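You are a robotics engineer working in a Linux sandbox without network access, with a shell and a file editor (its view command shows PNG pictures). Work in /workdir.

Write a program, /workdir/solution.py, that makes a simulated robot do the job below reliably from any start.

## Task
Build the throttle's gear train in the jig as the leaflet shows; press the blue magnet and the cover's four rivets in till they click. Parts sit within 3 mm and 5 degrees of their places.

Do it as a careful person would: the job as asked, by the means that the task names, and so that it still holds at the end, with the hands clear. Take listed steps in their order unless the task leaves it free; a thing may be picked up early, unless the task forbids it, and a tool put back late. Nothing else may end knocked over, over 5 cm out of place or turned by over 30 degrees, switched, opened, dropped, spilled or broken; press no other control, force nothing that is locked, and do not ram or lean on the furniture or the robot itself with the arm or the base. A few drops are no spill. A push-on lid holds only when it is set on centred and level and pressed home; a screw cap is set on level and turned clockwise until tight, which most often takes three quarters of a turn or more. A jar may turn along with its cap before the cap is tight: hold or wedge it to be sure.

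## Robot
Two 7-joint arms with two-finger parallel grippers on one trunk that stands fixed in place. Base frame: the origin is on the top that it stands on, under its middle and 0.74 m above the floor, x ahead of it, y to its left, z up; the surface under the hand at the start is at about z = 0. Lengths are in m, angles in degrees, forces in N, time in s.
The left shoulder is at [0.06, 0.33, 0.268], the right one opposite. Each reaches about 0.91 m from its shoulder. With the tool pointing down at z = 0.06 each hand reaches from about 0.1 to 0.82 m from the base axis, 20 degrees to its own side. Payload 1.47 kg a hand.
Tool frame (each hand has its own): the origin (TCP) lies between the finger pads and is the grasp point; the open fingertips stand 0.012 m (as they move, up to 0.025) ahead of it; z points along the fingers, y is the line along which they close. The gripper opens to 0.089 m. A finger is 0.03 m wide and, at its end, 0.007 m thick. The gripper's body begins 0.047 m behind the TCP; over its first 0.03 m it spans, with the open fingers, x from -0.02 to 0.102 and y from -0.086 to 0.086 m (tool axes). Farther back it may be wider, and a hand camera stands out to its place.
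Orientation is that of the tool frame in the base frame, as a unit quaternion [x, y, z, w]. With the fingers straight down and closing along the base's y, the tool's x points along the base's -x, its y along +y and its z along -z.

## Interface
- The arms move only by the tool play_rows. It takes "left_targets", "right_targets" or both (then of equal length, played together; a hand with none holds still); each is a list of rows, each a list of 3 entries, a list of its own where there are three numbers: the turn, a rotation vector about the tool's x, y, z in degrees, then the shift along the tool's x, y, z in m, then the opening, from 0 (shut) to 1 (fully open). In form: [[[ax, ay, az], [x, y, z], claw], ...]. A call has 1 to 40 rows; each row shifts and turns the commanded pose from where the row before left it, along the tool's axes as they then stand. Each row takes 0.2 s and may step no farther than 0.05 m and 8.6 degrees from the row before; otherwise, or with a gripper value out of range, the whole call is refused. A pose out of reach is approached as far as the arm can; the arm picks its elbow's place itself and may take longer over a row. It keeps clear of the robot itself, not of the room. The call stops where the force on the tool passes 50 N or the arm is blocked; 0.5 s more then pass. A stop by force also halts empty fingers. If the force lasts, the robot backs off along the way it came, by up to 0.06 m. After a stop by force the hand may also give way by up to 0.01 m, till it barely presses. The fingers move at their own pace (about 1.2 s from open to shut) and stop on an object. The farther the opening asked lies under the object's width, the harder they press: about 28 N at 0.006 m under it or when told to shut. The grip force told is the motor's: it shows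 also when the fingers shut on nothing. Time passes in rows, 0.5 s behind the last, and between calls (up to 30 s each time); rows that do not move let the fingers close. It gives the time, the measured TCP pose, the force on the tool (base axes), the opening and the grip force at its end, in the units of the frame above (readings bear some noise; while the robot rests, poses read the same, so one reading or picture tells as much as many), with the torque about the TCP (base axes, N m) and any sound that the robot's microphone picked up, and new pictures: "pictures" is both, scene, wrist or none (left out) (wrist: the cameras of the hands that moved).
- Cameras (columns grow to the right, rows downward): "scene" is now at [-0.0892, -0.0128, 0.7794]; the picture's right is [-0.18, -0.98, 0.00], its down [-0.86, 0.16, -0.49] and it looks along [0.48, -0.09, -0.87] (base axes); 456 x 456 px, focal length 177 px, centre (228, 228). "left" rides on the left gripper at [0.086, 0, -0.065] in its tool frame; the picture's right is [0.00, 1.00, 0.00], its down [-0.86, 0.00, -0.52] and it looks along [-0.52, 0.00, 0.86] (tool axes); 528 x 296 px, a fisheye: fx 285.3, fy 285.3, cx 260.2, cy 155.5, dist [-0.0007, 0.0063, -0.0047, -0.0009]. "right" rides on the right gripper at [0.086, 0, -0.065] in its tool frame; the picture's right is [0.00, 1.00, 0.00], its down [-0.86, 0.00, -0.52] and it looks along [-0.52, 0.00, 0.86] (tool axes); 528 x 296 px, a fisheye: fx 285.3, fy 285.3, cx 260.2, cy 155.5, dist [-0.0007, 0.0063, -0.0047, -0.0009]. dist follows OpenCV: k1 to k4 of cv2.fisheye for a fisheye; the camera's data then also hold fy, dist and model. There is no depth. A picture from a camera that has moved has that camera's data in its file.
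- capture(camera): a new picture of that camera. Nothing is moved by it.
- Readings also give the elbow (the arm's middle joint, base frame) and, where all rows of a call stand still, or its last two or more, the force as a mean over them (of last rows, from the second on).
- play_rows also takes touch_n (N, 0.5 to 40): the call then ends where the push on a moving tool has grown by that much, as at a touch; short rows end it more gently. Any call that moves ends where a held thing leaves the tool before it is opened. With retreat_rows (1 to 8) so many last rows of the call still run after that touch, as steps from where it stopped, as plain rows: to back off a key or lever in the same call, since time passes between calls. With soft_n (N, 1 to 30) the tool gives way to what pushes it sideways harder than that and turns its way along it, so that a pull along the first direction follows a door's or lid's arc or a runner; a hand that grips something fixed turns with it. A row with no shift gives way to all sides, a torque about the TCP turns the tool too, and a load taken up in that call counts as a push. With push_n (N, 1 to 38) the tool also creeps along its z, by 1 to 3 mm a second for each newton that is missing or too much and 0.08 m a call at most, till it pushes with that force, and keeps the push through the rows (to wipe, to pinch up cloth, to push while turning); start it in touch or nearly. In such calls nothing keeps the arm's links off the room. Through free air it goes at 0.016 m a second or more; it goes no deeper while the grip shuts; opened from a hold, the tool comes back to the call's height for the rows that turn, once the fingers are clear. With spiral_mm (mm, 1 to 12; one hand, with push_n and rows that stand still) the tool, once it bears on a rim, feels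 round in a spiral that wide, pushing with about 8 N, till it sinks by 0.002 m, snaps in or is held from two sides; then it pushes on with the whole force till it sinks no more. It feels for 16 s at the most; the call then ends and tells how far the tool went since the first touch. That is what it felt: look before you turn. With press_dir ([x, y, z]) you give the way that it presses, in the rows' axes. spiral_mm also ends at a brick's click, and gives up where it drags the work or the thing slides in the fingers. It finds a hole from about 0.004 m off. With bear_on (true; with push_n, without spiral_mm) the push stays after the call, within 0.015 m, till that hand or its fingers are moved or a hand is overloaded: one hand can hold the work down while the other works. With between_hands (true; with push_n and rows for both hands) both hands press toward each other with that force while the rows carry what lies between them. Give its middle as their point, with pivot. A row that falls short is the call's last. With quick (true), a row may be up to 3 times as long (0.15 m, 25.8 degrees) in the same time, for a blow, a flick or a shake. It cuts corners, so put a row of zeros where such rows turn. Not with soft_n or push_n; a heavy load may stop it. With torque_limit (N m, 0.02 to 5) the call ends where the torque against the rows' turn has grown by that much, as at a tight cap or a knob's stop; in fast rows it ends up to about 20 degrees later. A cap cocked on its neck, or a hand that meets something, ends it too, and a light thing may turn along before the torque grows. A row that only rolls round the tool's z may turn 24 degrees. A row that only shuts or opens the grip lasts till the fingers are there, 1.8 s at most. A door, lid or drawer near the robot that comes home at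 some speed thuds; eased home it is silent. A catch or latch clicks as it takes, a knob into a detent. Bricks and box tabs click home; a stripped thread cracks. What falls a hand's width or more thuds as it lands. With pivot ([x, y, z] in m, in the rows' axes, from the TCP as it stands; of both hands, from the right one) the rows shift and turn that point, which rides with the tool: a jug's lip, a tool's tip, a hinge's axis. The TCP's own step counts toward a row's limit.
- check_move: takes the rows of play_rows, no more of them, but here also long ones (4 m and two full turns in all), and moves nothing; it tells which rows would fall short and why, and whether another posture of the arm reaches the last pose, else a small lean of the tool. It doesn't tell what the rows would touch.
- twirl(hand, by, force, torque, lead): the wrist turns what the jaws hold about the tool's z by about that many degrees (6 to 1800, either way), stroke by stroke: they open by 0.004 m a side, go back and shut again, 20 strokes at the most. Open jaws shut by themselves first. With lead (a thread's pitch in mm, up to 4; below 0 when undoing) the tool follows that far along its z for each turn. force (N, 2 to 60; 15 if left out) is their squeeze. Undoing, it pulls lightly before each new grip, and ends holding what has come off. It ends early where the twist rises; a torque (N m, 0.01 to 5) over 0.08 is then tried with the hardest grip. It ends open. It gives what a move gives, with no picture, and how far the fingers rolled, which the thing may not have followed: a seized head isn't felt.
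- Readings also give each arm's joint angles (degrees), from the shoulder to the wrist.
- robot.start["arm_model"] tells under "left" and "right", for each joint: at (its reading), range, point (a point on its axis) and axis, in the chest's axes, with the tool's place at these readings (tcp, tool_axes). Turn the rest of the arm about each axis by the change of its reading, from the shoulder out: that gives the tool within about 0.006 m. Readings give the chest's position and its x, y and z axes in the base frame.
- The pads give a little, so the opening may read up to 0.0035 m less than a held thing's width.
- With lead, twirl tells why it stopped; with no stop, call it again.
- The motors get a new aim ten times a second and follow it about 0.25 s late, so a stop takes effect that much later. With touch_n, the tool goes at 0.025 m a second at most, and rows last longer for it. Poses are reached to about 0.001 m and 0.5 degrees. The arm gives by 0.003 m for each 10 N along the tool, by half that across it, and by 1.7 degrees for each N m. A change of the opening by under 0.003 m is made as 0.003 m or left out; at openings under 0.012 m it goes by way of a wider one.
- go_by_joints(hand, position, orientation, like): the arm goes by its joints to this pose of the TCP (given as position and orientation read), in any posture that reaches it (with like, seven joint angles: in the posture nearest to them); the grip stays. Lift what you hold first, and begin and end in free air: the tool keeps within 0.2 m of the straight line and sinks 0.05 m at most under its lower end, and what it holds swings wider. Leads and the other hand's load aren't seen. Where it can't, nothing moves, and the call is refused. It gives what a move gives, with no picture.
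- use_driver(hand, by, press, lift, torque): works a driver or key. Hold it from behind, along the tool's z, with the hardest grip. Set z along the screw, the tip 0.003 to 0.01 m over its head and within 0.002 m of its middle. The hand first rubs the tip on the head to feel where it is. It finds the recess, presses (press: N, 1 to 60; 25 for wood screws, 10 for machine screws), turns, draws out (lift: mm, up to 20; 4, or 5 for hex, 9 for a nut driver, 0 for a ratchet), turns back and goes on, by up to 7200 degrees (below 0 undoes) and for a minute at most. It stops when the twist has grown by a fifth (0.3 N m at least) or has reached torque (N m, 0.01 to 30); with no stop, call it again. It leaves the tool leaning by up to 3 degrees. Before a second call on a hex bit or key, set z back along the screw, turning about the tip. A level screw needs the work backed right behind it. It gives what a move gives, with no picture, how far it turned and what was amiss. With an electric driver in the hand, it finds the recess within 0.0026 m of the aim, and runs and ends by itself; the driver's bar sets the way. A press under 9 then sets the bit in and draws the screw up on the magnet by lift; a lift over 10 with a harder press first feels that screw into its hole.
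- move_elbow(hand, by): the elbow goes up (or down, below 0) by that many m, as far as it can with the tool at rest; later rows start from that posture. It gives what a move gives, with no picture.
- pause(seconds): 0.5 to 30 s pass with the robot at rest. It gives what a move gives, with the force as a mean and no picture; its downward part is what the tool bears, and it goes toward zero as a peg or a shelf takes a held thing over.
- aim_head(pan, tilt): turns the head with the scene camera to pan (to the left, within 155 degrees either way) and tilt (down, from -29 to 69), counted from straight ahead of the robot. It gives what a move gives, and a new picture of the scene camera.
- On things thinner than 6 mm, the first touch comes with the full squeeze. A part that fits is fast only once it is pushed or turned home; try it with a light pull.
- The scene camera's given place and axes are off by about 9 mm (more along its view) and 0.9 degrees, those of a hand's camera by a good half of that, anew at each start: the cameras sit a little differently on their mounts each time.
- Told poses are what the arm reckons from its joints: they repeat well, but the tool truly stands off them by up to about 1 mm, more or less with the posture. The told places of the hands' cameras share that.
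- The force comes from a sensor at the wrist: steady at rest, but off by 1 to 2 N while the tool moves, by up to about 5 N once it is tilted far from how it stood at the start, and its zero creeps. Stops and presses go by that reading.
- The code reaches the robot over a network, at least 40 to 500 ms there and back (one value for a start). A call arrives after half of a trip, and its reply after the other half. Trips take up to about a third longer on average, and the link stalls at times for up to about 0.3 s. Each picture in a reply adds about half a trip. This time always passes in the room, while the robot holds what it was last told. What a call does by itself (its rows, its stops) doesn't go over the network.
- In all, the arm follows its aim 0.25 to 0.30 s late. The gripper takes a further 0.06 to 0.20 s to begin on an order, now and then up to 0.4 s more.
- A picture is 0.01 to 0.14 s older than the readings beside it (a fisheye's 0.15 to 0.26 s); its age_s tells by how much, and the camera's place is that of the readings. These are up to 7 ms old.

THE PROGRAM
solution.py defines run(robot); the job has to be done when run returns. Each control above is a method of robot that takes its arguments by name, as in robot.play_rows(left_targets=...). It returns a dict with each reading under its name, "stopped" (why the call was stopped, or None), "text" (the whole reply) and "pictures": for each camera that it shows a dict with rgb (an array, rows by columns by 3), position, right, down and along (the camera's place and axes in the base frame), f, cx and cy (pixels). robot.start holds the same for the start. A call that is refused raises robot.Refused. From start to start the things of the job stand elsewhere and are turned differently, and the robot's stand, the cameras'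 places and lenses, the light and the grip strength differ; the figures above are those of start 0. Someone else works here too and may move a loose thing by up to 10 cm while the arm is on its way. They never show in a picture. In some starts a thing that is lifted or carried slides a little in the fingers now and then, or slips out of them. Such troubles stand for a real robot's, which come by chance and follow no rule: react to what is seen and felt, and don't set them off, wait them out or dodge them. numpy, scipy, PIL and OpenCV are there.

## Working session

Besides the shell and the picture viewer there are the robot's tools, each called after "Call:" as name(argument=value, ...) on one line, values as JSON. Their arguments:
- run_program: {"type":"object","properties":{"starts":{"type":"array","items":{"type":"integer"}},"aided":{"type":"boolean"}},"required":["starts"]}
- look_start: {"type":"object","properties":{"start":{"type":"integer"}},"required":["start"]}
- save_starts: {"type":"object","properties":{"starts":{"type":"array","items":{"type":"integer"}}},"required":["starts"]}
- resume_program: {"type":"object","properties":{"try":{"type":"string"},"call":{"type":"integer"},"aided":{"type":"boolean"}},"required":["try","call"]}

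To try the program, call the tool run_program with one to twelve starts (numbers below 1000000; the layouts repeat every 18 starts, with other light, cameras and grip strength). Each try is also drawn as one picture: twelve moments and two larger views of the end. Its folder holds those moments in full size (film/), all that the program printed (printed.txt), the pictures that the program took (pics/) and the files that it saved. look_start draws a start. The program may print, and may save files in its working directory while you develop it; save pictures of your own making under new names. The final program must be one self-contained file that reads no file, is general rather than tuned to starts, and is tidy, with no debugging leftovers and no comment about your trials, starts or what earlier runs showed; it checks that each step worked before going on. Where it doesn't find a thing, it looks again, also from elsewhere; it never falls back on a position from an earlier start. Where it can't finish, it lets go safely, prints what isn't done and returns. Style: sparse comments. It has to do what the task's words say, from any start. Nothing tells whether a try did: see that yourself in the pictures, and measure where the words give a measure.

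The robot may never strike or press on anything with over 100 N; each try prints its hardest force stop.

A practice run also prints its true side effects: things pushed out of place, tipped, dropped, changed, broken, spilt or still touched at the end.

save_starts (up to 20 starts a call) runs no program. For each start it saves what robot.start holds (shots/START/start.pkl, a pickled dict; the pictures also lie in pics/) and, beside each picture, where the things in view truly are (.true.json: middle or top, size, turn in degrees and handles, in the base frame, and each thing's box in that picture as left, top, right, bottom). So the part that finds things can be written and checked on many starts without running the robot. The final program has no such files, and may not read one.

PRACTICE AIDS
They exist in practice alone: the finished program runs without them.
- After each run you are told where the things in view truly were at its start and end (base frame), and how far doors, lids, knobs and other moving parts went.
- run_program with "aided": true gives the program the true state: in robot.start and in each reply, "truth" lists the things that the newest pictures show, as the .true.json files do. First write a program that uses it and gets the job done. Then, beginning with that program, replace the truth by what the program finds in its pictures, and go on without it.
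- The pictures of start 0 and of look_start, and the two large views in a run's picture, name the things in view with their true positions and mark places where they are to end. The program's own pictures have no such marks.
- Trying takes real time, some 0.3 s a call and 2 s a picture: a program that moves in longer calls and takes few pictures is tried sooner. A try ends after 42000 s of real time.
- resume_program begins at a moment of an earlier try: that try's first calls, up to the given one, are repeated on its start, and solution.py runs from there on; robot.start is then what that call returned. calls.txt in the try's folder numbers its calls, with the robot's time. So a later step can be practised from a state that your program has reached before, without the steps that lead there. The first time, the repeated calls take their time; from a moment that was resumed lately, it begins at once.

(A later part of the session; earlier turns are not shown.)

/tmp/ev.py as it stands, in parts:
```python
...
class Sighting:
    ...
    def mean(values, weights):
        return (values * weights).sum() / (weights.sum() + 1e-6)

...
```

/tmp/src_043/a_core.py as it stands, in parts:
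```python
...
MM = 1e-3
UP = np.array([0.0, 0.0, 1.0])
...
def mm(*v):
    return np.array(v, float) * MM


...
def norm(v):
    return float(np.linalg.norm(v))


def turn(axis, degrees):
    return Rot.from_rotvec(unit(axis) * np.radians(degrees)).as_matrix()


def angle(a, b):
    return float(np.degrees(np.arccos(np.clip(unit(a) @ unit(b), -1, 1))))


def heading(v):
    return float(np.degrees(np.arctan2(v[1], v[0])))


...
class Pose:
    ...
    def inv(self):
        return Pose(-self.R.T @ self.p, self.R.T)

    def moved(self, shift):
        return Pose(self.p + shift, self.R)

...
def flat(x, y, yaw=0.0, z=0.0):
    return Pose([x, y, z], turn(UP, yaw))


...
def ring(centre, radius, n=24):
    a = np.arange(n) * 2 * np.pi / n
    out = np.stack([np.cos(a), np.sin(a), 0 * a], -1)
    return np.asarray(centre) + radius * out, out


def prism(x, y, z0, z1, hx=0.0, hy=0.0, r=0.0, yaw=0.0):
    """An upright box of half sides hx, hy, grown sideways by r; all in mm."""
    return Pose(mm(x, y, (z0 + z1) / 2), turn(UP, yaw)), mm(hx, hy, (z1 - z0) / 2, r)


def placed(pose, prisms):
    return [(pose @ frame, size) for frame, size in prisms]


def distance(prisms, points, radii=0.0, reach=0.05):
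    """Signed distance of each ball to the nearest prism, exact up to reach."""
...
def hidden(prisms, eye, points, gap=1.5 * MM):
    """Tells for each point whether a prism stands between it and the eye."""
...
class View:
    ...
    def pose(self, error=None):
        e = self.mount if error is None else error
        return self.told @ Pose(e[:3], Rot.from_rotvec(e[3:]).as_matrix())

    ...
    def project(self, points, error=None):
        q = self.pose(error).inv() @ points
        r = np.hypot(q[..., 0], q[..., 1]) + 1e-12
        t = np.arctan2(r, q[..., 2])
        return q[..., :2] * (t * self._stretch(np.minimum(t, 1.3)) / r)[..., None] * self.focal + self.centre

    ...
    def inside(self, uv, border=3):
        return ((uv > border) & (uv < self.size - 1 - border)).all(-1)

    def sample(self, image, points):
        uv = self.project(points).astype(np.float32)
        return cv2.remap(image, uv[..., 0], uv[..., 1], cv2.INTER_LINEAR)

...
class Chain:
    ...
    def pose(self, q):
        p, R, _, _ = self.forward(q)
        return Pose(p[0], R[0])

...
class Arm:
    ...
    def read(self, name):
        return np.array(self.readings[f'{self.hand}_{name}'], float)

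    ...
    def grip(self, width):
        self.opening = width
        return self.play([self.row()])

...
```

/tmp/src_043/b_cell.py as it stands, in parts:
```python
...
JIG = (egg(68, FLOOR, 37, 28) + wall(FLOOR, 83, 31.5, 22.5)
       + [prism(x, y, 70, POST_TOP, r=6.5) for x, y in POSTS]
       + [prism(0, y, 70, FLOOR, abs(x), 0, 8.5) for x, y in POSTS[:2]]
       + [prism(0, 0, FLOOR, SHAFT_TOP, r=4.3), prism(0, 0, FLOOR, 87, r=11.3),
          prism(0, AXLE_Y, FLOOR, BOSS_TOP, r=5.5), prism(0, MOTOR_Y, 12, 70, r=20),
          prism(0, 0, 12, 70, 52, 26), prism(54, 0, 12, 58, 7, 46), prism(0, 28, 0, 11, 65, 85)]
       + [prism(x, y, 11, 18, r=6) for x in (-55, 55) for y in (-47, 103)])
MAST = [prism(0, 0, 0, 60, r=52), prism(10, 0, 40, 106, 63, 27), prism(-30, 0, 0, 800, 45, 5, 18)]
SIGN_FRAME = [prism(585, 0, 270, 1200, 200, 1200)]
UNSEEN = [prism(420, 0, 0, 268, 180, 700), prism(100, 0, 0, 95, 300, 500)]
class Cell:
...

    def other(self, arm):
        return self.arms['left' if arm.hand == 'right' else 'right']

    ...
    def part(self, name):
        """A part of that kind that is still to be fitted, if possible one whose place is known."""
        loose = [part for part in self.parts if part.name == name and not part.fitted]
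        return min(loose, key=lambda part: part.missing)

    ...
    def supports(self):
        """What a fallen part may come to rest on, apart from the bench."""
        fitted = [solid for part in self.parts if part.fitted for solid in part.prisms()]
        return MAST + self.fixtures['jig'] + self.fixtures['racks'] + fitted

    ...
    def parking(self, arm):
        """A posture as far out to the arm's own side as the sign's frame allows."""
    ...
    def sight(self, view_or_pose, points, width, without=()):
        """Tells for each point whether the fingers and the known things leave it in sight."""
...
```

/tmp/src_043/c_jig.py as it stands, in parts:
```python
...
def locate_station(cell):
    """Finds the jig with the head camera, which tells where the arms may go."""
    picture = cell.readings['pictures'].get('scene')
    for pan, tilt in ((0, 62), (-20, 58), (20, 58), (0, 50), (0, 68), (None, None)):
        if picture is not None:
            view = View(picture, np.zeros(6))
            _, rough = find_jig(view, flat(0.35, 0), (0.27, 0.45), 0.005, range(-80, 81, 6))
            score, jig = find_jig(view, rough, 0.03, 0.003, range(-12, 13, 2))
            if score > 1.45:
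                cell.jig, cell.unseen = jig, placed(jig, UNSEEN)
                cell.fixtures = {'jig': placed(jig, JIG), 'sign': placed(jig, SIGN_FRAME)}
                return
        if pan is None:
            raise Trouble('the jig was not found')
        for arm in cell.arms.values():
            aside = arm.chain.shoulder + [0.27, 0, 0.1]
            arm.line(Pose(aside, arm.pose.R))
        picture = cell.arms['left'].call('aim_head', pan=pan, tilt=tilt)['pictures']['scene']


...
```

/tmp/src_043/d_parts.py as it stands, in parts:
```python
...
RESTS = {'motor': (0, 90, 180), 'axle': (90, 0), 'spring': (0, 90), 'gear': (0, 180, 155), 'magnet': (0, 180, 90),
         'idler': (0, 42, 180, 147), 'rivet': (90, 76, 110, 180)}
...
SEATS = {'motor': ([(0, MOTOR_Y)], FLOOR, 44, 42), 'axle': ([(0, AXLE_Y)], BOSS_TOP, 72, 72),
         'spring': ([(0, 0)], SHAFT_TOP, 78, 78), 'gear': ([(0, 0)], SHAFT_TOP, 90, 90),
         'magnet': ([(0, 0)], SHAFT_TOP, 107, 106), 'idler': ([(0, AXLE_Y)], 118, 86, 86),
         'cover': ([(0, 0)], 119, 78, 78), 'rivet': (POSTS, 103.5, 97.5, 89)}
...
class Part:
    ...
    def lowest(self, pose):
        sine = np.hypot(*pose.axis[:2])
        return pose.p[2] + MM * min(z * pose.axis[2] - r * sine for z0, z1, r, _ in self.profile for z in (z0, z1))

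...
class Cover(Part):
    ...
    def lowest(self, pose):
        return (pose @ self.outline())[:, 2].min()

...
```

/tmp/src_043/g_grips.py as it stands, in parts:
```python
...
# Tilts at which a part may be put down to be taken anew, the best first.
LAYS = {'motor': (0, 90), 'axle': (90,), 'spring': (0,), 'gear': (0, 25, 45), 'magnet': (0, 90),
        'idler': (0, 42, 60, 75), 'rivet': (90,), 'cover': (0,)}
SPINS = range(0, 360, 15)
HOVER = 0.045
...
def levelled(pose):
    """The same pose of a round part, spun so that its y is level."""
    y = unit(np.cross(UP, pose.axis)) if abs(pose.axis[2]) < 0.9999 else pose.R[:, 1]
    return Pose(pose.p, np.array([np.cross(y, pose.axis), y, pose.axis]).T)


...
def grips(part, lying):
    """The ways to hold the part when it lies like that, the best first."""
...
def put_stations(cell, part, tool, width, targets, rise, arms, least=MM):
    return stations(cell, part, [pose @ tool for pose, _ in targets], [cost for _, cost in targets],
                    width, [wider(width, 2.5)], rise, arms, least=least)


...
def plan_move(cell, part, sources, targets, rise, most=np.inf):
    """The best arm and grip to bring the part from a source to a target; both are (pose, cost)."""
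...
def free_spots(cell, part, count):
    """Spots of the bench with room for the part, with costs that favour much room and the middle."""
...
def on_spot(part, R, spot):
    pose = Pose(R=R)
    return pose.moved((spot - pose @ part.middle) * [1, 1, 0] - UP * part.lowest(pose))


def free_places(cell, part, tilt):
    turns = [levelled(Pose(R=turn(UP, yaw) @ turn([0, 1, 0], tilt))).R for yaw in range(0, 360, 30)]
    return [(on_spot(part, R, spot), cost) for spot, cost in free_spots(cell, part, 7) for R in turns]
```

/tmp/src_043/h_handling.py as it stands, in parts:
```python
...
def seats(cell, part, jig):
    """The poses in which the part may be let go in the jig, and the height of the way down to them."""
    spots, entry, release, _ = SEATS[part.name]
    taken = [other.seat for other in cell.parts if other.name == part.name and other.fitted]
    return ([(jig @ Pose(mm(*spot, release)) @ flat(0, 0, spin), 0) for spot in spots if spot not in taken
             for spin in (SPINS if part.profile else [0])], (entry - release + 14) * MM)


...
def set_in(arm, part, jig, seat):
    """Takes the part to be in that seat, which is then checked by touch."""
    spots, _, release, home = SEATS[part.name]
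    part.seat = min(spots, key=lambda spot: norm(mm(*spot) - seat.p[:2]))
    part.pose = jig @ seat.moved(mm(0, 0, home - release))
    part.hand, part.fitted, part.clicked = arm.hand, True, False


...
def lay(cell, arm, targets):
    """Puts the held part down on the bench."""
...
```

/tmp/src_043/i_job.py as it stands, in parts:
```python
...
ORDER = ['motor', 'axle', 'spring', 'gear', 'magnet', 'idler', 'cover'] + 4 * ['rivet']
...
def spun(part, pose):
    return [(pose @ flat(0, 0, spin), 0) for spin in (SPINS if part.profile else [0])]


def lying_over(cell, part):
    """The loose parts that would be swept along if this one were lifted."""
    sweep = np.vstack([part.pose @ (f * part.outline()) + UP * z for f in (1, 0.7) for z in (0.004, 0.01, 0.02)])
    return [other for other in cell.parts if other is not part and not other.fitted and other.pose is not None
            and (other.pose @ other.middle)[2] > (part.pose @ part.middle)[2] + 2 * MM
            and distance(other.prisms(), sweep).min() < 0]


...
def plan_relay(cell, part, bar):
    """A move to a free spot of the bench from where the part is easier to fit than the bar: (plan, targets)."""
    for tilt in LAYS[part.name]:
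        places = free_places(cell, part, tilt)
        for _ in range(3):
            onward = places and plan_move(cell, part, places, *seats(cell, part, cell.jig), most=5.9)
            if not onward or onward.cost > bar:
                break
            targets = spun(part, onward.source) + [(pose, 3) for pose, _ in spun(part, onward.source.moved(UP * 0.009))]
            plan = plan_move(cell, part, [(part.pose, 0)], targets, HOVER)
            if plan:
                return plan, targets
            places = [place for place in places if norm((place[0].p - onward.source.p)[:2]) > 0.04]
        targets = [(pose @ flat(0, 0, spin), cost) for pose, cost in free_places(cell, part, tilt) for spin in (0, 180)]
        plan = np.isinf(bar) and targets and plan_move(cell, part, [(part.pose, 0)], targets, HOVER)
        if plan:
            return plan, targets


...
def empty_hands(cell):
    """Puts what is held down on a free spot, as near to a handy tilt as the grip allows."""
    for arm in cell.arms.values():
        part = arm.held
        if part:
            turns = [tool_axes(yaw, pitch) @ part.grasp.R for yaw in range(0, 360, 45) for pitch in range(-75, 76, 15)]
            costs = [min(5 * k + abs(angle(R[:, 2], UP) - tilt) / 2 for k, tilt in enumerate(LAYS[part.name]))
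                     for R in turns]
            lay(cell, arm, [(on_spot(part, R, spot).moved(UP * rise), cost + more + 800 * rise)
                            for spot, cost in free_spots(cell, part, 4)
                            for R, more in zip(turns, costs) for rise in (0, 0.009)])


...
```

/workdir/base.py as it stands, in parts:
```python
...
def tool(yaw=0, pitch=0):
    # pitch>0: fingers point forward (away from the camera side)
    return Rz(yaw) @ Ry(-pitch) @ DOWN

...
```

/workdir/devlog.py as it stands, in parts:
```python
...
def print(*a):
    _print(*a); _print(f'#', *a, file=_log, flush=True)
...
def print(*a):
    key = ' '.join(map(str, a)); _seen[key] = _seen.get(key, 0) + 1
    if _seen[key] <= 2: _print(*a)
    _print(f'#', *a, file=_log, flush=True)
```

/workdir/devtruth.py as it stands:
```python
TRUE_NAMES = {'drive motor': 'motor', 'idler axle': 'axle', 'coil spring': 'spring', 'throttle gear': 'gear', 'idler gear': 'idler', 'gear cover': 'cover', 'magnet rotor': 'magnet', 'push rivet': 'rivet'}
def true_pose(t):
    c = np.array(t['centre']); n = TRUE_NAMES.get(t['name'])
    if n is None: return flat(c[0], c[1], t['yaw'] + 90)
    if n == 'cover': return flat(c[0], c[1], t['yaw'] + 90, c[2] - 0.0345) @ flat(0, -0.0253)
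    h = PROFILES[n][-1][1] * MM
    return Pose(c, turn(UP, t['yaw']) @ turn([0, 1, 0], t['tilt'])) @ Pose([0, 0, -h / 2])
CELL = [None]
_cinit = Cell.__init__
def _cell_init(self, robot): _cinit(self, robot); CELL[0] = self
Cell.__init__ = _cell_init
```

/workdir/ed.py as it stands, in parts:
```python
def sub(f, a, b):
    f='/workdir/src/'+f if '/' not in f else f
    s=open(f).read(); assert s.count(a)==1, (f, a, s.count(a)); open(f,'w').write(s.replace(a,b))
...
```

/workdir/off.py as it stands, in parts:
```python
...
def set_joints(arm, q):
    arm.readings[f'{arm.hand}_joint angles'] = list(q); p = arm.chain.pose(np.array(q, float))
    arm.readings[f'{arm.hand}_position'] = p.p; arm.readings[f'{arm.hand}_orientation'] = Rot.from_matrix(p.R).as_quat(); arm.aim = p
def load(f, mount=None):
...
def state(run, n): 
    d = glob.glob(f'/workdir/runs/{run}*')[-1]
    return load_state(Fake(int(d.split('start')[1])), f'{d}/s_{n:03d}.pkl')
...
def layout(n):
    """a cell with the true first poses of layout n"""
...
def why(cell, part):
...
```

View /workdir/v/m.png

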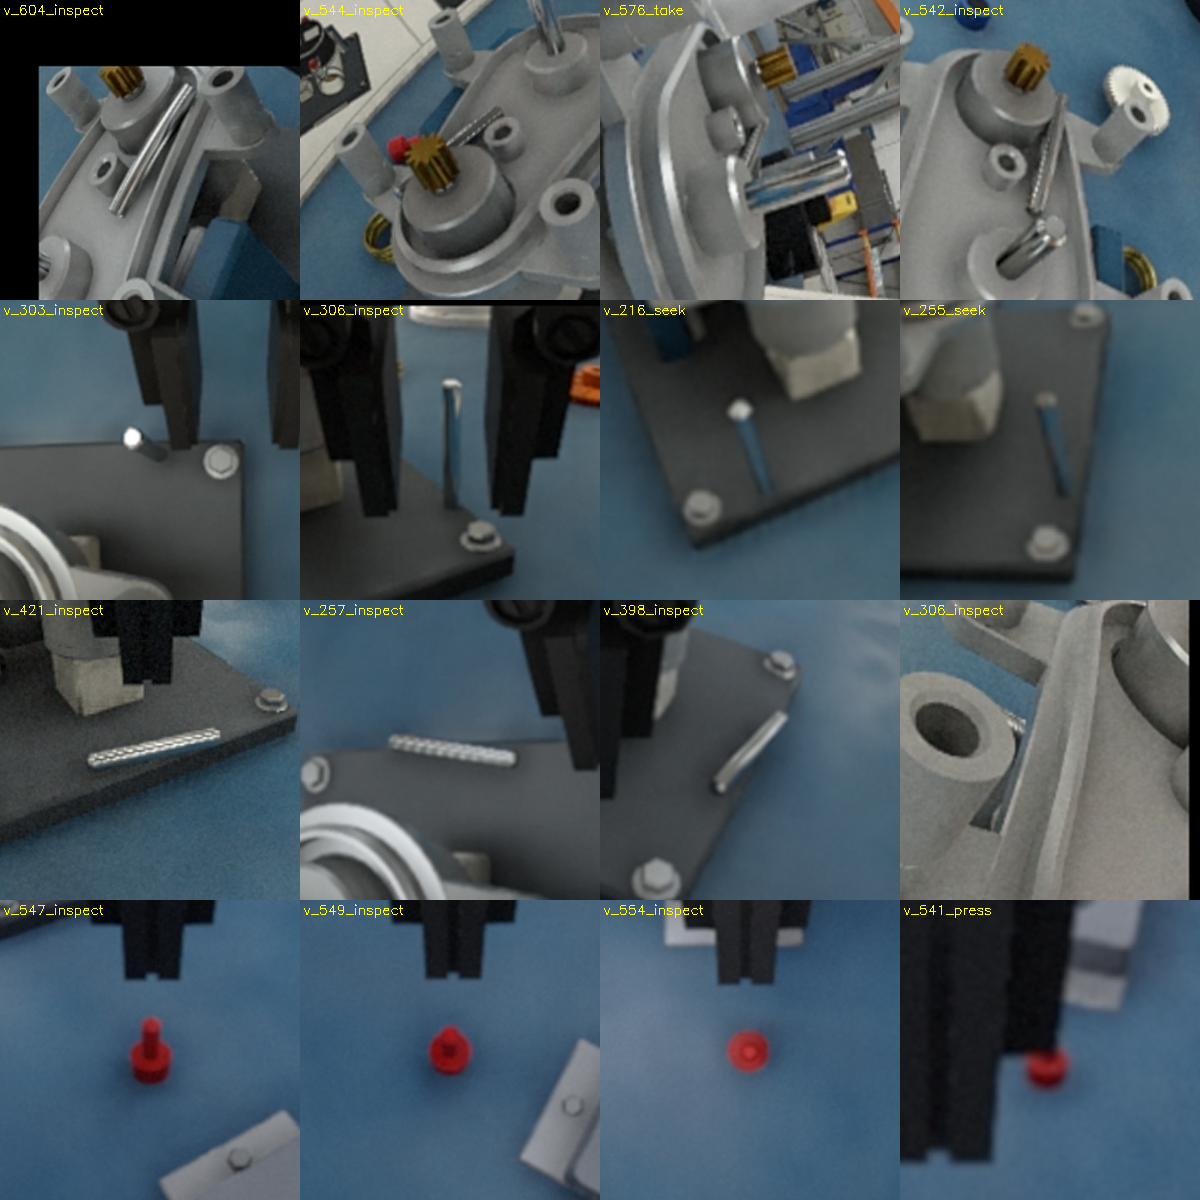

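```bash
cd /workdir && sed -n '/^541 /,/^553 /p' runs/043_start1050/log.txt | cut -c1-150; cat > t57.py <<'EOF'
exec(open('off.py').read())
run='043_start1050'
cell=state(run,547); part=cell.part('rivet')
for arm in cell.arms.values(): set_joints(arm, cell.parking(arm))
for p in cell.parts:
    if p.name=='rivet': print(p.fitted,p.pose and (np.round(cell.jig.inv()@p.pose.p/MM),angle(p.pose.axis,UP)), p is part, p.failures)
for g in grips(part,part.pose): print(g.name,round(g.cost,1),np.round(g.tool.p/MM,1),end='; ')
print(); why(cell,part)
print(plan_relay(cell,part,np.inf))
EOF
python3 t57.py
```

```text
541 t1248.8 c239 r1211 l look<look<press<fit_part   p [404.6, 58.6, 181.1] F [0.3, 0.6, 1.4] w 0.0 g None  taken
# pressed [([51.9, 0.1, 102.0], 0, 64.0), ([-43.2, 61.9, 102.0], 0, -134.0), ([44.5, 209.0, 13.0], 180, -161.0)]
# rivet: the rivet is not in its place
# STATE 541 rivet
542 t1252.2 c240 r1213 l swing_to<follow<travel<look_at   p [383.8, 92.9, 280.1] F [0.6, 0.6, 0.9] w 0.0 g 23.0 J[ 34 -34  -3 150  20  39 -42] 
543 t1252.2 c240 r1214 l look<look<look_at<seek   p [383.8, 92.9, 280.1] F [0.6, 0.6, 0.9] w 0.0 g None  taken
544 t1255.0 c240 r1216 l swing_to<follow<travel<look_at   p [398.5, 217.2, 93.1] F [0.5, 0.5, 1.2] w 0.0 g 22.6 J[ 17 -12  -1 157  16  27 -58] 
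545 t1255.0 c240 r1217 l look<look<look_at<inspect   p [398.5, 217.2, 93.1] F [0.5, 0.5, 1.2] w 0.0 g None  taken
546 t1259.6 c241 r1219 l swing_to<follow<travel<look_at   p [412.4, 217.9, 92.7] F [0.6, 0.4, 1.3] w 0.0 g 23.0 J[ 11  -4   3 146  14  42  63] 
547 t1259.6 c241 r1220 l look<look<look_at<inspect   p [412.4, 217.9, 92.7] F [0.6, 0.4, 1.3] w 0.0 g None  taken
# inspect rivet 0.93 err [-0.7 -0.7  0. ] tilt 180/180 yaw -179/-161.0
# rivet: no grip was found for the rivet
# STATE 547 rivet
548 t1292.1 c285 r1286 l swing_to<follow<travel<look_at   p [391.8, 198.7, 92.5] F [0.5, 0.6, 0.9] w 0.0 g 23.2 J[ 25 -11   0 156 -19  30  70] 
549 t1292.1 c285 r1288 l look<look<look_at<inspect   p [391.8, 198.7, 92.5] F [0.5, 0.6, 0.9] w 0.0 g None  taken
550 t1296.8 c285 r1291 l swing_to<follow<travel<look_at   p [405.0, 191.3, 92.8] F [0.3, 0.8, 1.1] w 0.0 g 22.8 J[ 33  -3  -8 144 -12  43 -55] 
551 t1296.8 c285 r1292 l look<look<look_at<inspect   p [405.0, 191.3, 92.8] F [0.3, 0.8, 1.1] w 0.0 g None  taken
# inspect rivet 0.93 err [-1.1 -0.6  0. ] tilt 180/180 yaw -168/-161.0
# rivet: no grip was found for the rivet
552 t1330.4 c330 r1357 l line<lift<recover<fit_part 9 {'touch_n': 10} p [404.5, 191.2, 137.7] F [0.7, 1.0, 1.3] w 0.0 g 22.3  
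# STATE 552 rivet
553 t1333.3 c330 r1359 l swing_to<follow<travel<look_at   p [403.7, 245.7, 83.3] F [0.5, 0.5, 1.1] w 0.0 g 23.3 J[   4   -4   -5  151   47   44 -128] 
True (array([52.,  0., 89.]), 0.00011459347208369784) False ()
True (array([-44.,  61.,  89.]), 0.00011459347208369784) False ()
False (array([ 44., 208.,  26.]), 179.99988540334746) True ()
False (array([-130., -354.,    7.]), 89.99999999990999) False ()
(14, 12) 4.7 [-0.   0.  -0.1]; (14, 11) 5.2 [ 6.1  0.  -3.5]; (14, 11) 5.2 [-6.1  0.  -3.5]; (14, 10) 5.7 [-1.   0.  -4.3]; (14, 10) 5.7 [ 1.   0.  -4.3]; (14, 9) 6.4 [-7.2  0.  -3.7]; (14, 9) 6.4 [ 7.2  0.  -3.7]; (14, 8) 6.8 [-13.3   0.   -0.7]; (14, 8) 6.8 [13.3  0.  -0.7]; (14, 7) 7.4 [-18.3   0.    3.8]; (14, 7) 7.4 [18.3  0.   3.8]; (6, 12) 10.4 [ -0.    0.  -10.8]; (6, 11) 10.5 [-14.8   0.   -9.3]; (6, 11) 10.5 [14.8  0.  -9.3]; (6, 10) 10.8 [-18.2   0.   -7.5]; (6, 10) 10.8 [18.2  0.  -7.5]; (6, 9) 11.3 [ -9.1   0.  -14.1]; (6, 9) 11.3 [  9.1   0.  -14.1]; (6, 8) 11.9 [-13.4   0.  -11.4]; (6, 8) 11.9 [ 13.4   0.  -11.4]; (6, 7) 12.7 [-16.2   0.   -7. ]; (6, 7) 12.7 [16.2  0.  -7. ]; 
   (14, 12) 4.7 0 [ 1 13 20 20] l:1.3/50 r:0.0/50 | 15 [ 1 13 20 20] l:2.3/50 r:0.0/50 | 345 [ 1 13 20 20] l:0.6/50 r:0.4/50
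   (14, 11) 5.2 0 [ 2 14 20 20] l:1.6/50 r:0.2/50 | 180 [ 2 14 20 20] l:2.6/50 r:0.0/50 | 15 [ 2 14 20 20] l:2.3/50 r:0.0/50
   (14, 11) 5.2 180 [ 2 14 20 20] l:0.0/50 r:0.0/50 | 0 [ 2 14 20 20] l:2.6/50 r:0.0/50 | 165 [ 2 14 20 20] l:0.0/50 r:0.0/50
   (14, 10) 5.7 0 [ 2 14 20 20] l:1.4/50 r:0.6/50 | 180 [ 2 14 20 20] l:0.7/50 r:0.1/50 | 15 [ 2 14 20 20] l:2.0/50 r:0.1/50
   (14, 10) 5.7 180 [ 2 14 20 20] l:0.0/50 r:0.3/50 | 0 [ 2 14 20 20] l:2.6/50 r:0.1/50 | 165 [ 2 14 20 20] l:0.0/50 r:-
   (14, 9) 6.4 180 [ 2 14 20 20] l:3.1/50 r:0.3/20 | 0 [ 2 14 20 20] l:1.3/26 r:- | 165 [ 2 14 20 20] l:0.9/50 r:0.4/50
   (14, 8) 6.8 180 [ 2 14 20 20] l:1.9/-20 r:0.6/13 | 165 [ 2 14 20 20] l:0.9/6 r:1.0/50 | 195 [ 2 13 20 20] l:2.8/-25 r:0.5/-13
   (6, 12) 10.4 0 [12 20 20 20] l:1.5/50 r:0.0/50 | 15 [12 20 20 20] l:- r:0.0/50 | 345 [12 20 20 20] l:0.6/50 r:0.4/50
   (6, 11) 10.5 0 [ 8 20 20 20] l:1.5/50 r:0.2/50 | 15 [ 8 20 20 20] l:2.2/50 r:0.0/50 | 345 [ 8 20 20 20] l:1.0/50 r:0.6/50
   (6, 11) 10.5 180 [ 8 20 20 20] l:0.0/50 r:0.0/50 | 165 [ 8 20 20 20] l:0.0/50 r:0.0/50 | 195 [ 8 20 20 20] l:0.0/50 r:0.0/50
   (6, 10) 10.8 0 [ 5 17 20 20] l:1.4/50 r:- | 15 [ 5 17 20 20] l:1.9/50 r:0.1/50 | 345 [ 5 17 20 20] l:1.0/50 r:-
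   (6, 10) 10.8 180 [ 5 17 20 20] l:0.0/50 r:- | 165 [ 5 17 20 20] l:0.0/50 r:- | 195 [ 5 17 20 20] l:0.0/50 r:0.0/50
   (6, 9) 11.3 0 [12 20 20 20] l:1.3/30 r:- | 15 [12 20 20 20] l:1.8/27 r:1.7/27 | 345 [12 20 20 20] l:1.0/43 r:-
   (6, 9) 11.3 180 [ 5 17 20 20] l:0.0/30 r:- | 165 [ 5 17 20 20] l:0.0/43 r:- | 195 [ 5 16 20 20] l:0.0/27 r:1.7/27
   (6, 8) 11.9 180 [12 20 20 20] l:1.8/-18 r:0.6/8 | 165 [12 20 20 20] l:0.9/7 r:1.0/50 | 210 [12 20 20 20] l:- r:0.3/-24
   (6, 7) 12.7 315 [-2 10 20 20] l:0.7/22 r:- | 300 [-2 10 18 20] l:0.8/48 r:- | 240 [-2 10 16 20] l:1.6/-34 r:-
None
```

```bash
cd /workdir && cat > t58.py <<'EOF'
# every part in every rest, in the open: is there a way on?
import sys,time
exec(open('off.py').read())
def note(*a): pass
for name in sys.argv[1:]:
  for tilt in RESTS[name]:
    cell=layout(6); part=cell.part(name)
    k=ORDER.index(name)
    for p in cell.parts:
        if ORDER.index(p.name)<k:
            set_in(cell.arms['left'],p,cell.jig,Pose(mm(*SEATS[p.name][0][0],SEATS[p.name][2])))
    part.racked=False
    pose=levelled(on_spot(part,turn(UP,40)@turn([0,1,0],tilt),cell.jig@mm(-40,210,0))); out=[]
    for step in range(4):
        part.pose=pose; t=time.time()
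        plan=plan_move(cell,part,[(pose,0)],*seats(cell,part,cell.jig),most=5.9); cost=plan.cost if plan else np.inf
        found=cost>8.5+3*step and plan_relay(cell,part,cost-2.5)
        if found:
            p,targets=found
            put=put_stations(cell,part,p.grip.tool,p.grip.width,targets,HOVER,[p.pick.arm])[0]; T=targets[put.index][0]
            out.append(f'relay{p.grip.name} {p.cost:.0f} -> {angle(T.axis,UP):.0f} +{part.lowest(T)/MM:.0f} ({time.time()-t:.0f}s)')
            new=min(RESTS[name][:1]+RESTS[name],key=lambda r:abs(r-angle(T.axis,UP))) if name!='rivet' else 90
            pose=levelled(on_spot(part,turn(UP,heading(T.axis))@turn([0,1,0],new),T@part.middle))
        else:
            out.append(f'fit{plan.grip.name} {cost:.0f}' if plan else 'NONE'); break
    print(name,tilt,' | '.join(out),flush=True)
EOF
export OMP_NUM_THREADS=1; (python3 t58.py rivet motor axle spring > /tmp/a.txt 2>&1 & python3 t58.py gear magnet idler > /tmp/b.txt 2>&1; wait); cat /tmp/a.txt /tmp/b.txt
```

```text
rivet 90 fit(14, 3) 6
rivet 76 fit(14, 3) 5
rivet 110 fit(14, 4) 8
rivet 180 NONE
motor 0 fit(29, 0) 2
motor 90 fit(29, 5) 7
motor 180 relay(29, 8) 11 -> 90 +0 (30s) | fit(29, 5) 7
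axle 90 fit(6, 6) 12
axle 0 fit(6, 0) 1
spring 0 fit(31, 0) 3
spring 90 relay(31, 4) 8 -> 0 +9 (7s) | fit(31, 0) 3
gear 0 fit(19, 0) 1
gear 180 NONE
gear 155 NONE
magnet 0 fit(20, 0) 1
magnet 180 NONE
magnet 90 relay(20, 4) 5 -> 90 +0 (30s) | fit(20, 2) 5
idler 0 fit(14, 0) 1
idler 42 fit(14, 0) 3
idler 180 relay(14, 7) 20 -> 75 +9 (76s) | fit(14, 0) 2
idler 147 relay(40, 6) 18 -> 60 +9 (43s) | fit(14, 0) 2
```

```bash
cd /workdir && python3 - <<'EOF'
from ed import *
sub('src/g_grips.py',"""LAYS = {'motor': (0, 90), 'axle': (90,), 'spring': (0,), 'gear': (0, 25, 45), 'magnet': (0, 90),
        'idler': (0, 42, 60, 75), 'rivet': (90,), 'cover': (0,)}""","""LAYS = {'motor': (0, 90), 'axle': (90,), 'spring': (0,), 'gear': (0, 25, 45, 60, 75), 'magnet': (0, 90, 105),
        'idler': (0, 42, 60, 75), 'rivet': (90, 120), 'cover': (0,)}""")
sub('src/i_job.py',"""            targets = spun(part, onward.source) + [(pose, 3) for pose, _ in spun(part, onward.source.moved(UP * 0.009))]
""","""            targets = or_higher(spun(part, onward.source))
""")
sub('src/i_job.py',"""        targets = [(pose @ flat(0, 0, spin), cost) for pose, cost in free_places(cell, part, tilt) for spin in (0, 180)]
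""","""        targets = or_higher([(pose @ flat(0, 0, spin), cost) for pose, cost in free_places(cell, part, tilt)
                             for spin in (0, 180)])
""")
sub('src/i_job.py',"""def lying_over(""","""def or_higher(targets):
    \"\"\"Adds the choice of letting go a little above each target.\"\"\"
    return targets + [(pose.moved(UP * 0.009), cost + 3) for pose, cost in targets]


def lying_over(""")
sub('src/i_job.py',"""            lay(cell, arm, [(on_spot(part, R, spot).moved(UP * rise), cost + more + 800 * rise)
                            for spot, cost in free_spots(cell, part, 4)
                            for R, more in zip(turns, costs) for rise in (0, 0.009)])""","""            lay(cell, arm, or_higher([(on_spot(part, R, spot), cost + more) for spot, cost in free_spots(cell, part, 4)
                                      for R, more in zip(turns, costs)]))""")
EOF
sed -i 's/  for tilt in RESTS\[name\]:/  for tilt in [t for t in RESTS[name] if t>120]:/; s/new=min(RESTS.*$/new=90 if name in ("rivet","magnet","motor") and angle(T.axis,UP)>50 else 0/' t58.py
export OMP_NUM_THREADS=1; (python3 t58.py rivet magnet > /tmp/a.txt 2>&1 & python3 t58.py gear > /tmp/b.txt 2>&1; wait); cat /tmp/a.txt /tmp/b.txt
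```

```text
rivet 180 relay(6, 10) 16 -> 90 +9 (48s) | fit(14, 4) 8
magnet 180 relay(20, 8) 11 -> 90 +9 (46s) | fit(20, 6) 10
gear 180 relay(56, 10) 26 -> 75 +9 (71s) | fit(19, 0) 2
gear 155 relay(56, 9) 27 -> 60 +9 (30s) | fit(19, 0) 2
```

```bash
cd /workdir && cat > t59.py <<'EOF'
exec(open('off.py').read())
import os
for d in sorted(glob.glob('runs/0[34]*_start*')):
    ss=sorted(glob.glob(d+'/s_*.pkl'))
    if not ss: continue
    try: cell=state(d[5:],int(ss[0][-7:-4]))
    except Exception: continue
    A=[];P=[];M=[]
    fs=sorted(glob.glob(d+'/v_*.pkl'))
    log=open(d+'/log.txt').read()
    if 'inspect axle' not in log: continue
    for f in fs:
        v=load(f)
        r, g, b = v.rgb.astype(np.float32).transpose(2, 0, 1)
        mat = (b > 1.3 * r) & (g > 1.1 * r) & (b > g) & (b < 1.7 * g) & (g > 25)
        if mat.mean()<0.03: continue
        G=cv2.GaussianBlur(g*76/np.median(g[mat]),(0,0),0.6)
        for t in v.truth or []:
            if t['name']=='idler axle' and abs(t['tilt']-90)<5 and t['centre'][2]<0.02 and norm(v.eye-t['centre'])<0.45:
                pts=ring(np.array(t['centre']),0.003,12)[0]
                if cell.sight(v,pts+UP*0.004,v.width).all() and v.inside(v.project(pts)).all(): A.append(v.sample(G,pts[None]).max())
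        pts=cell.jig@mm(*[(x,y,11.5) for x in range(-45,46,15) for y in (-50,95,105)])
        ok=cell.sight(v,pts+UP*0.001,v.width)&v.inside(v.project(pts))
        if ok.sum()>3 and norm(v.eye-cell.jig.p)<0.45: P.append(np.median(v.sample(G,pts[None])[0][ok]))
    print(d[5:],'axle',len(A),np.round(np.percentile(A,[0,10,50])) if A else '', 'plate',len(P),np.round(np.percentile(P,[50,90,100])) if P else '')
EOF
OMP_NUM_THREADS=1 python3 t59.py
```

```text
032_start28 axle 34 [ 75. 108. 136.] plate 51 [58. 67. 76.]
032_start30 axle 28 [102. 110. 133.] plate 50 [59. 65. 70.]
032_start31 axle 0  plate 96 [53. 61. 79.]
032_start32 axle 0  plate 110 [54. 64. 73.]
032_start33 axle 0  plate 77 [57. 68. 97.]
032_start35 axle 0  plate 112 [53. 62. 78.]
033_start30 axle 54 [ 93. 110. 138.] plate 52 [64. 73. 91.]
034_start30 axle 8 [103. 103. 131.] plate 21 [63. 69. 79.]
038_start73 axle 4 [ 78.  86. 106.] plate 135 [54. 62. 72.]
043_start1000 axle 0  plate 92 [52. 66. 72.]
043_start1003 axle 0  plate 76 [57. 75. 76.]
043_start1043 axle 51 [ 74.  99. 146.] plate 94 [ 57.  65. 124.]
043_start1050 axle 5 [114. 116. 125.] plate 102 [57. 63. 72.]
```

```bash
cd /workdir && cat t41.py && grep -n "fixtures\[" src/*.py off.py t45.py t41.py | cut -c1-170; grep -n "JIG\b" src/*.py | cut -c1-140
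```

```text
# regression of close fits: t41.py out.pkl name...
from off import *
from multiprocessing import Pool
def cases(name):
    out=[]
    for d in sorted(x for p in ('023','024','03') for x in glob.glob(f'runs/{p}*')):
        run=d.split('/')[1]; st=None; last=[]
        for l in open(d+'/log.txt'):
            w=l.split()
            if w[0].isdigit(): last=last[-1:]+[int(w[0])] if 'taken' in l else last
            elif w[:2]==['#','STATE']: st=int(w[2])
            elif w[:3]==['#','inspect',name]: out.append((name,run,st,last))
    return out
def one(c):
    name,run,st,last=c
    try:
        cell=state(run,st); views=[vw(run,k) for k in last]
        def truth_of(v,c,name=name):
            T=[t for t in v.truth or [] if TRUE_NAMES.get(t['name'])==name]
            return min(T,key=lambda t:norm(np.array(t['centre'])-c))
        t=truth_of(views[-1],views[-1].told@mm(0,0,170)); t0=truth_of(views[0],np.array(t['centre'])); c=np.array(t['centre'])
        if norm(c-t0['centre'])>0.003 or norm(c-views[-1].told@mm(0,0,170))>0.06: return None
        part=min((p for p in cell.parts if p.name==name and not p.fitted),key=lambda p:1 if p.pose is None else norm(p.pose.p-t['centre']))
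        for o in cell.parts:
            if o is not part and not o.fitted and o.pose is not None and o.name in('gear','cover','magnet'):
                try: o.pose=true_pose(truth_of(views[0],o.pose.p,o.name))
                except ValueError: pass
        score,pose=locate(cell,part,views,c+mm(3,-3,0))
        e=(pose@(part.middle if part.profile else mm(0,25.3,34.5))-c)/MM
        return (name,run,last[-1]),(score,norm(e[:2]),e[2],angle(pose.axis,UP),t['tilt'])
    except Exception as ex: return None
if __name__=='__main__':
    cs=[c for n in sys.argv[2:] for c in cases(n)[::3 if n=='rivet' else 1]]
    with Pool(4) as p: R=dict(r for r in p.map(one,cs,4) if r)
    pickle.dump(R,open(sys.argv[1],'wb')); print(len(R))
    for k,v in R.items():
        if v[1]>3.2 or abs(v[2])>2 or abs(v[3]-v[4])>4: print(k,np.round(v,2))
src/b_cell.py:73:        return MAST + self.fixtures['jig'] + self.fixtures['racks'] + fitted
src/b_cell.py:217:                if arm.parking is not None and distance(self.fixtures['sign'], links, radii).min() < 0.025:
src/c_jig.py:178:    cell.jig, cell.fixtures['jig'] = jig, placed(jig, JIG)
src/f_survey.py:14:    maps = [(view, (1 - 2 * shades(view)['mat']) * ~finger_mask(view) * ~silhouette(view, cell.fixtures['jig']))
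src/f_survey.py:36:        kin += MAST + cell.bases() + cell.fixtures['jig'] + cell.fixtures['racks'] + cell.fixtures['leaflet']
src/f_survey.py:51:                if not hidden(cell.fixtures['leaflet'], view.eye, point[None])[0]:
src/f_survey.py:145:    cell.fixtures['racks'] = placed(cell.jig, HOLDER + RACK)
src/f_survey.py:161:    cell.fixtures['leaflet'] = placed(leaflet, LEAFLET)
off.py:50:        else: cell.fixtures['leaflet'] = placed(true_pose(t), LEAFLET); cell.leaflet = true_pose(t)
src/b_cell.py:26:JIG = (egg(68, FLOOR, 37, 28) + wall(FLOOR, 83, 31.5, 22.5)
src/c_jig.py:58:    plate, mat = (points[~hidden(JIG, eye, points)] for points in (plate, mat))
src/c_jig.py:119:                cell.fixtures = {'jig': placed(jig, JIG), 'sign': placed(jig, SIGN_FRAME)}
src/c_jig.py:178:    cell.jig, cell.fixtures['jig'] = jig, placed(jig, JIG)
```

```bash
cd /workdir && sed -i "s/Pool(4)/Pool(2)/; s/for p in ('023','024','03')/for p in ('03','042')/" t41.py && export OMP_NUM_THREADS=1 && time python3 t41.py /tmp/base.pkl idler gear magnet spring motor rivet axle cover
```

```text
405
('gear', '030_start44', 174) [  0.     4.24 -90.     0.     0.  ]
('gear', '030_start44', 204) [  0.     4.24 -90.     0.     0.  ]
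('gear', '030_start44', 239) [  0.     4.24 -90.     0.     0.  ]
('gear', '030_start44', 269) [  0.     4.24 -90.     0.     0.  ]
('gear', '030_start44', 303) [  0.     4.24 -90.     0.     0.  ]
('gear', '030_start44', 332) [  0.     4.24 -90.     0.     0.  ]
('gear', '030_start44', 362) [  0.     4.24 -90.     0.     0.  ]
('gear', '030_start44', 392) [  0.     4.24 -90.     0.     0.  ]
('gear', '030_start44', 421) [  0.     4.24 -90.     0.     0.  ]
('gear', '030_start44', 450) [  0.     4.24 -90.     0.     0.  ]
('gear', '030_start44', 482) [  0.     4.24 -90.     0.     0.  ]
('spring', '031_start24', 155) [  0.     4.24 -78.     0.     0.  ]
('spring', '032_start32', 139) [0.93 1.11 3.23 0.   0.  ]
('spring', '038_start73', 174) [0.   4.24 0.   0.   0.  ]
('rivet', '037_start71', 514) [ 0.97  0.92  1.81 80.58 90.  ]
('axle', '032_start28', 220) [ 0.97  0.98  2.13 86.63 90.  ]
real	1m56.316s
user	3m44.001s
sys	0m2.764s
```

```bash
cd /workdir && python3 - <<'EOF'
from ed import *
# cell
sub('src/b_cell.py',"""prism(54, 0, 12, 58, 7, 46), prism(0, 28, 0, 11, 65, 85)]
       + [prism(x, y, 11, 18, r=6) for x in (-55, 55) for y in (-47, 103)])
""","""prism(54, 0, 12, 58, 7, 46)]
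       + [prism(x, y, 12, 18, r=6) for x in (-55, 55) for y in (-47, 103)])
PLATE = [prism(0, 28, 0, 12, 65, 85)]
""")
sub('src/b_cell.py',"""SIGN_FRAME = [prism(585, 0, 270, 1200, 200, 1200)]""","""SIGN_FRAME = [prism(585, 0, 270, 1200, 200, 1200)] + [prism(585, y, 0, 270, 200, 300) for y in (-870, 940)]""")
sub('src/b_cell.py',"""        return MAST + self.fixtures['jig'] + self.fixtures['racks'] + fitted
""","""        return MAST + self.fixtures['jig'] + self.fixtures['plate'] + self.fixtures['racks'] + fitted

    def levels(self, spot):
        \"\"\"The heights of the highest supports straight below the spot and close around it.\"\"\"
        columns = ring(spot * [1, 1, 0], 0.008, 6)[0][:, None] + UP * MM * np.arange(0.5, spot[2] / MM + 12)[:, None]
        tops = (columns[..., 2] + 0.5 * MM) * (distance(self.supports(), columns) < 0)
        return sorted(set(tops.max(1).round(3)))
""")
sub('src/b_cell.py',"""    def other(self, arm):""","""    def set_jig(self, jig):
        self.jig = jig
        self.fixtures.update(jig=placed(jig, JIG), plate=placed(jig, PLATE), sign=placed(jig, SIGN_FRAME))

    def other(self, arm):""")
sub('src/c_jig.py',"""                cell.jig, cell.unseen = jig, placed(jig, UNSEEN)
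                cell.fixtures = {'jig': placed(jig, JIG), 'sign': placed(jig, SIGN_FRAME)}
""","""                cell.set_jig(jig)
                cell.unseen = placed(jig, UNSEEN)
""")
sub('src/c_jig.py',"""    cell.jig, cell.fixtures['jig'] = jig, placed(jig, JIG)
""","""    cell.set_jig(jig)
""")
sub('src/c_jig.py',"hidden(JIG, eye, points)","hidden(JIG + PLATE, eye, points)")
EOF
grep -n "cell.jig = \|cell.jig, " src/*.py; sed -n 112,125p src/c_jig.py
```

```text
src/c_jig.py:153:    _, jig = find_jig(view, cell.jig, 0.05, 0.002, range(-10, 11, 2))
src/c_jig.py:183:    cell.jig = arm.jig = calibrate(views, [guess.moved(shift) for guess in guesses], arm.mount, jig)[0]
src/f_survey.py:145:    cell.fixtures['racks'] = placed(cell.jig, HOLDER + RACK)
    for pan, tilt in ((0, 62), (-20, 58), (20, 58), (0, 50), (0, 68), (None, None)):
        if picture is not None:
            view = View(picture, np.zeros(6))
            _, rough = find_jig(view, flat(0.35, 0), (0.27, 0.45), 0.005, range(-80, 81, 6))
            score, jig = find_jig(view, rough, 0.03, 0.003, range(-12, 13, 2))
            if score > 1.45:
                cell.set_jig(jig)
                cell.unseen = placed(jig, UNSEEN)
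                return
        if pan is None:
            raise Trouble('the jig was not found')
        for arm in cell.arms.values():
            aside = arm.chain.shoulder + [0.27, 0, 0.1]
            arm.line(Pose(aside, arm.pose.R))
```

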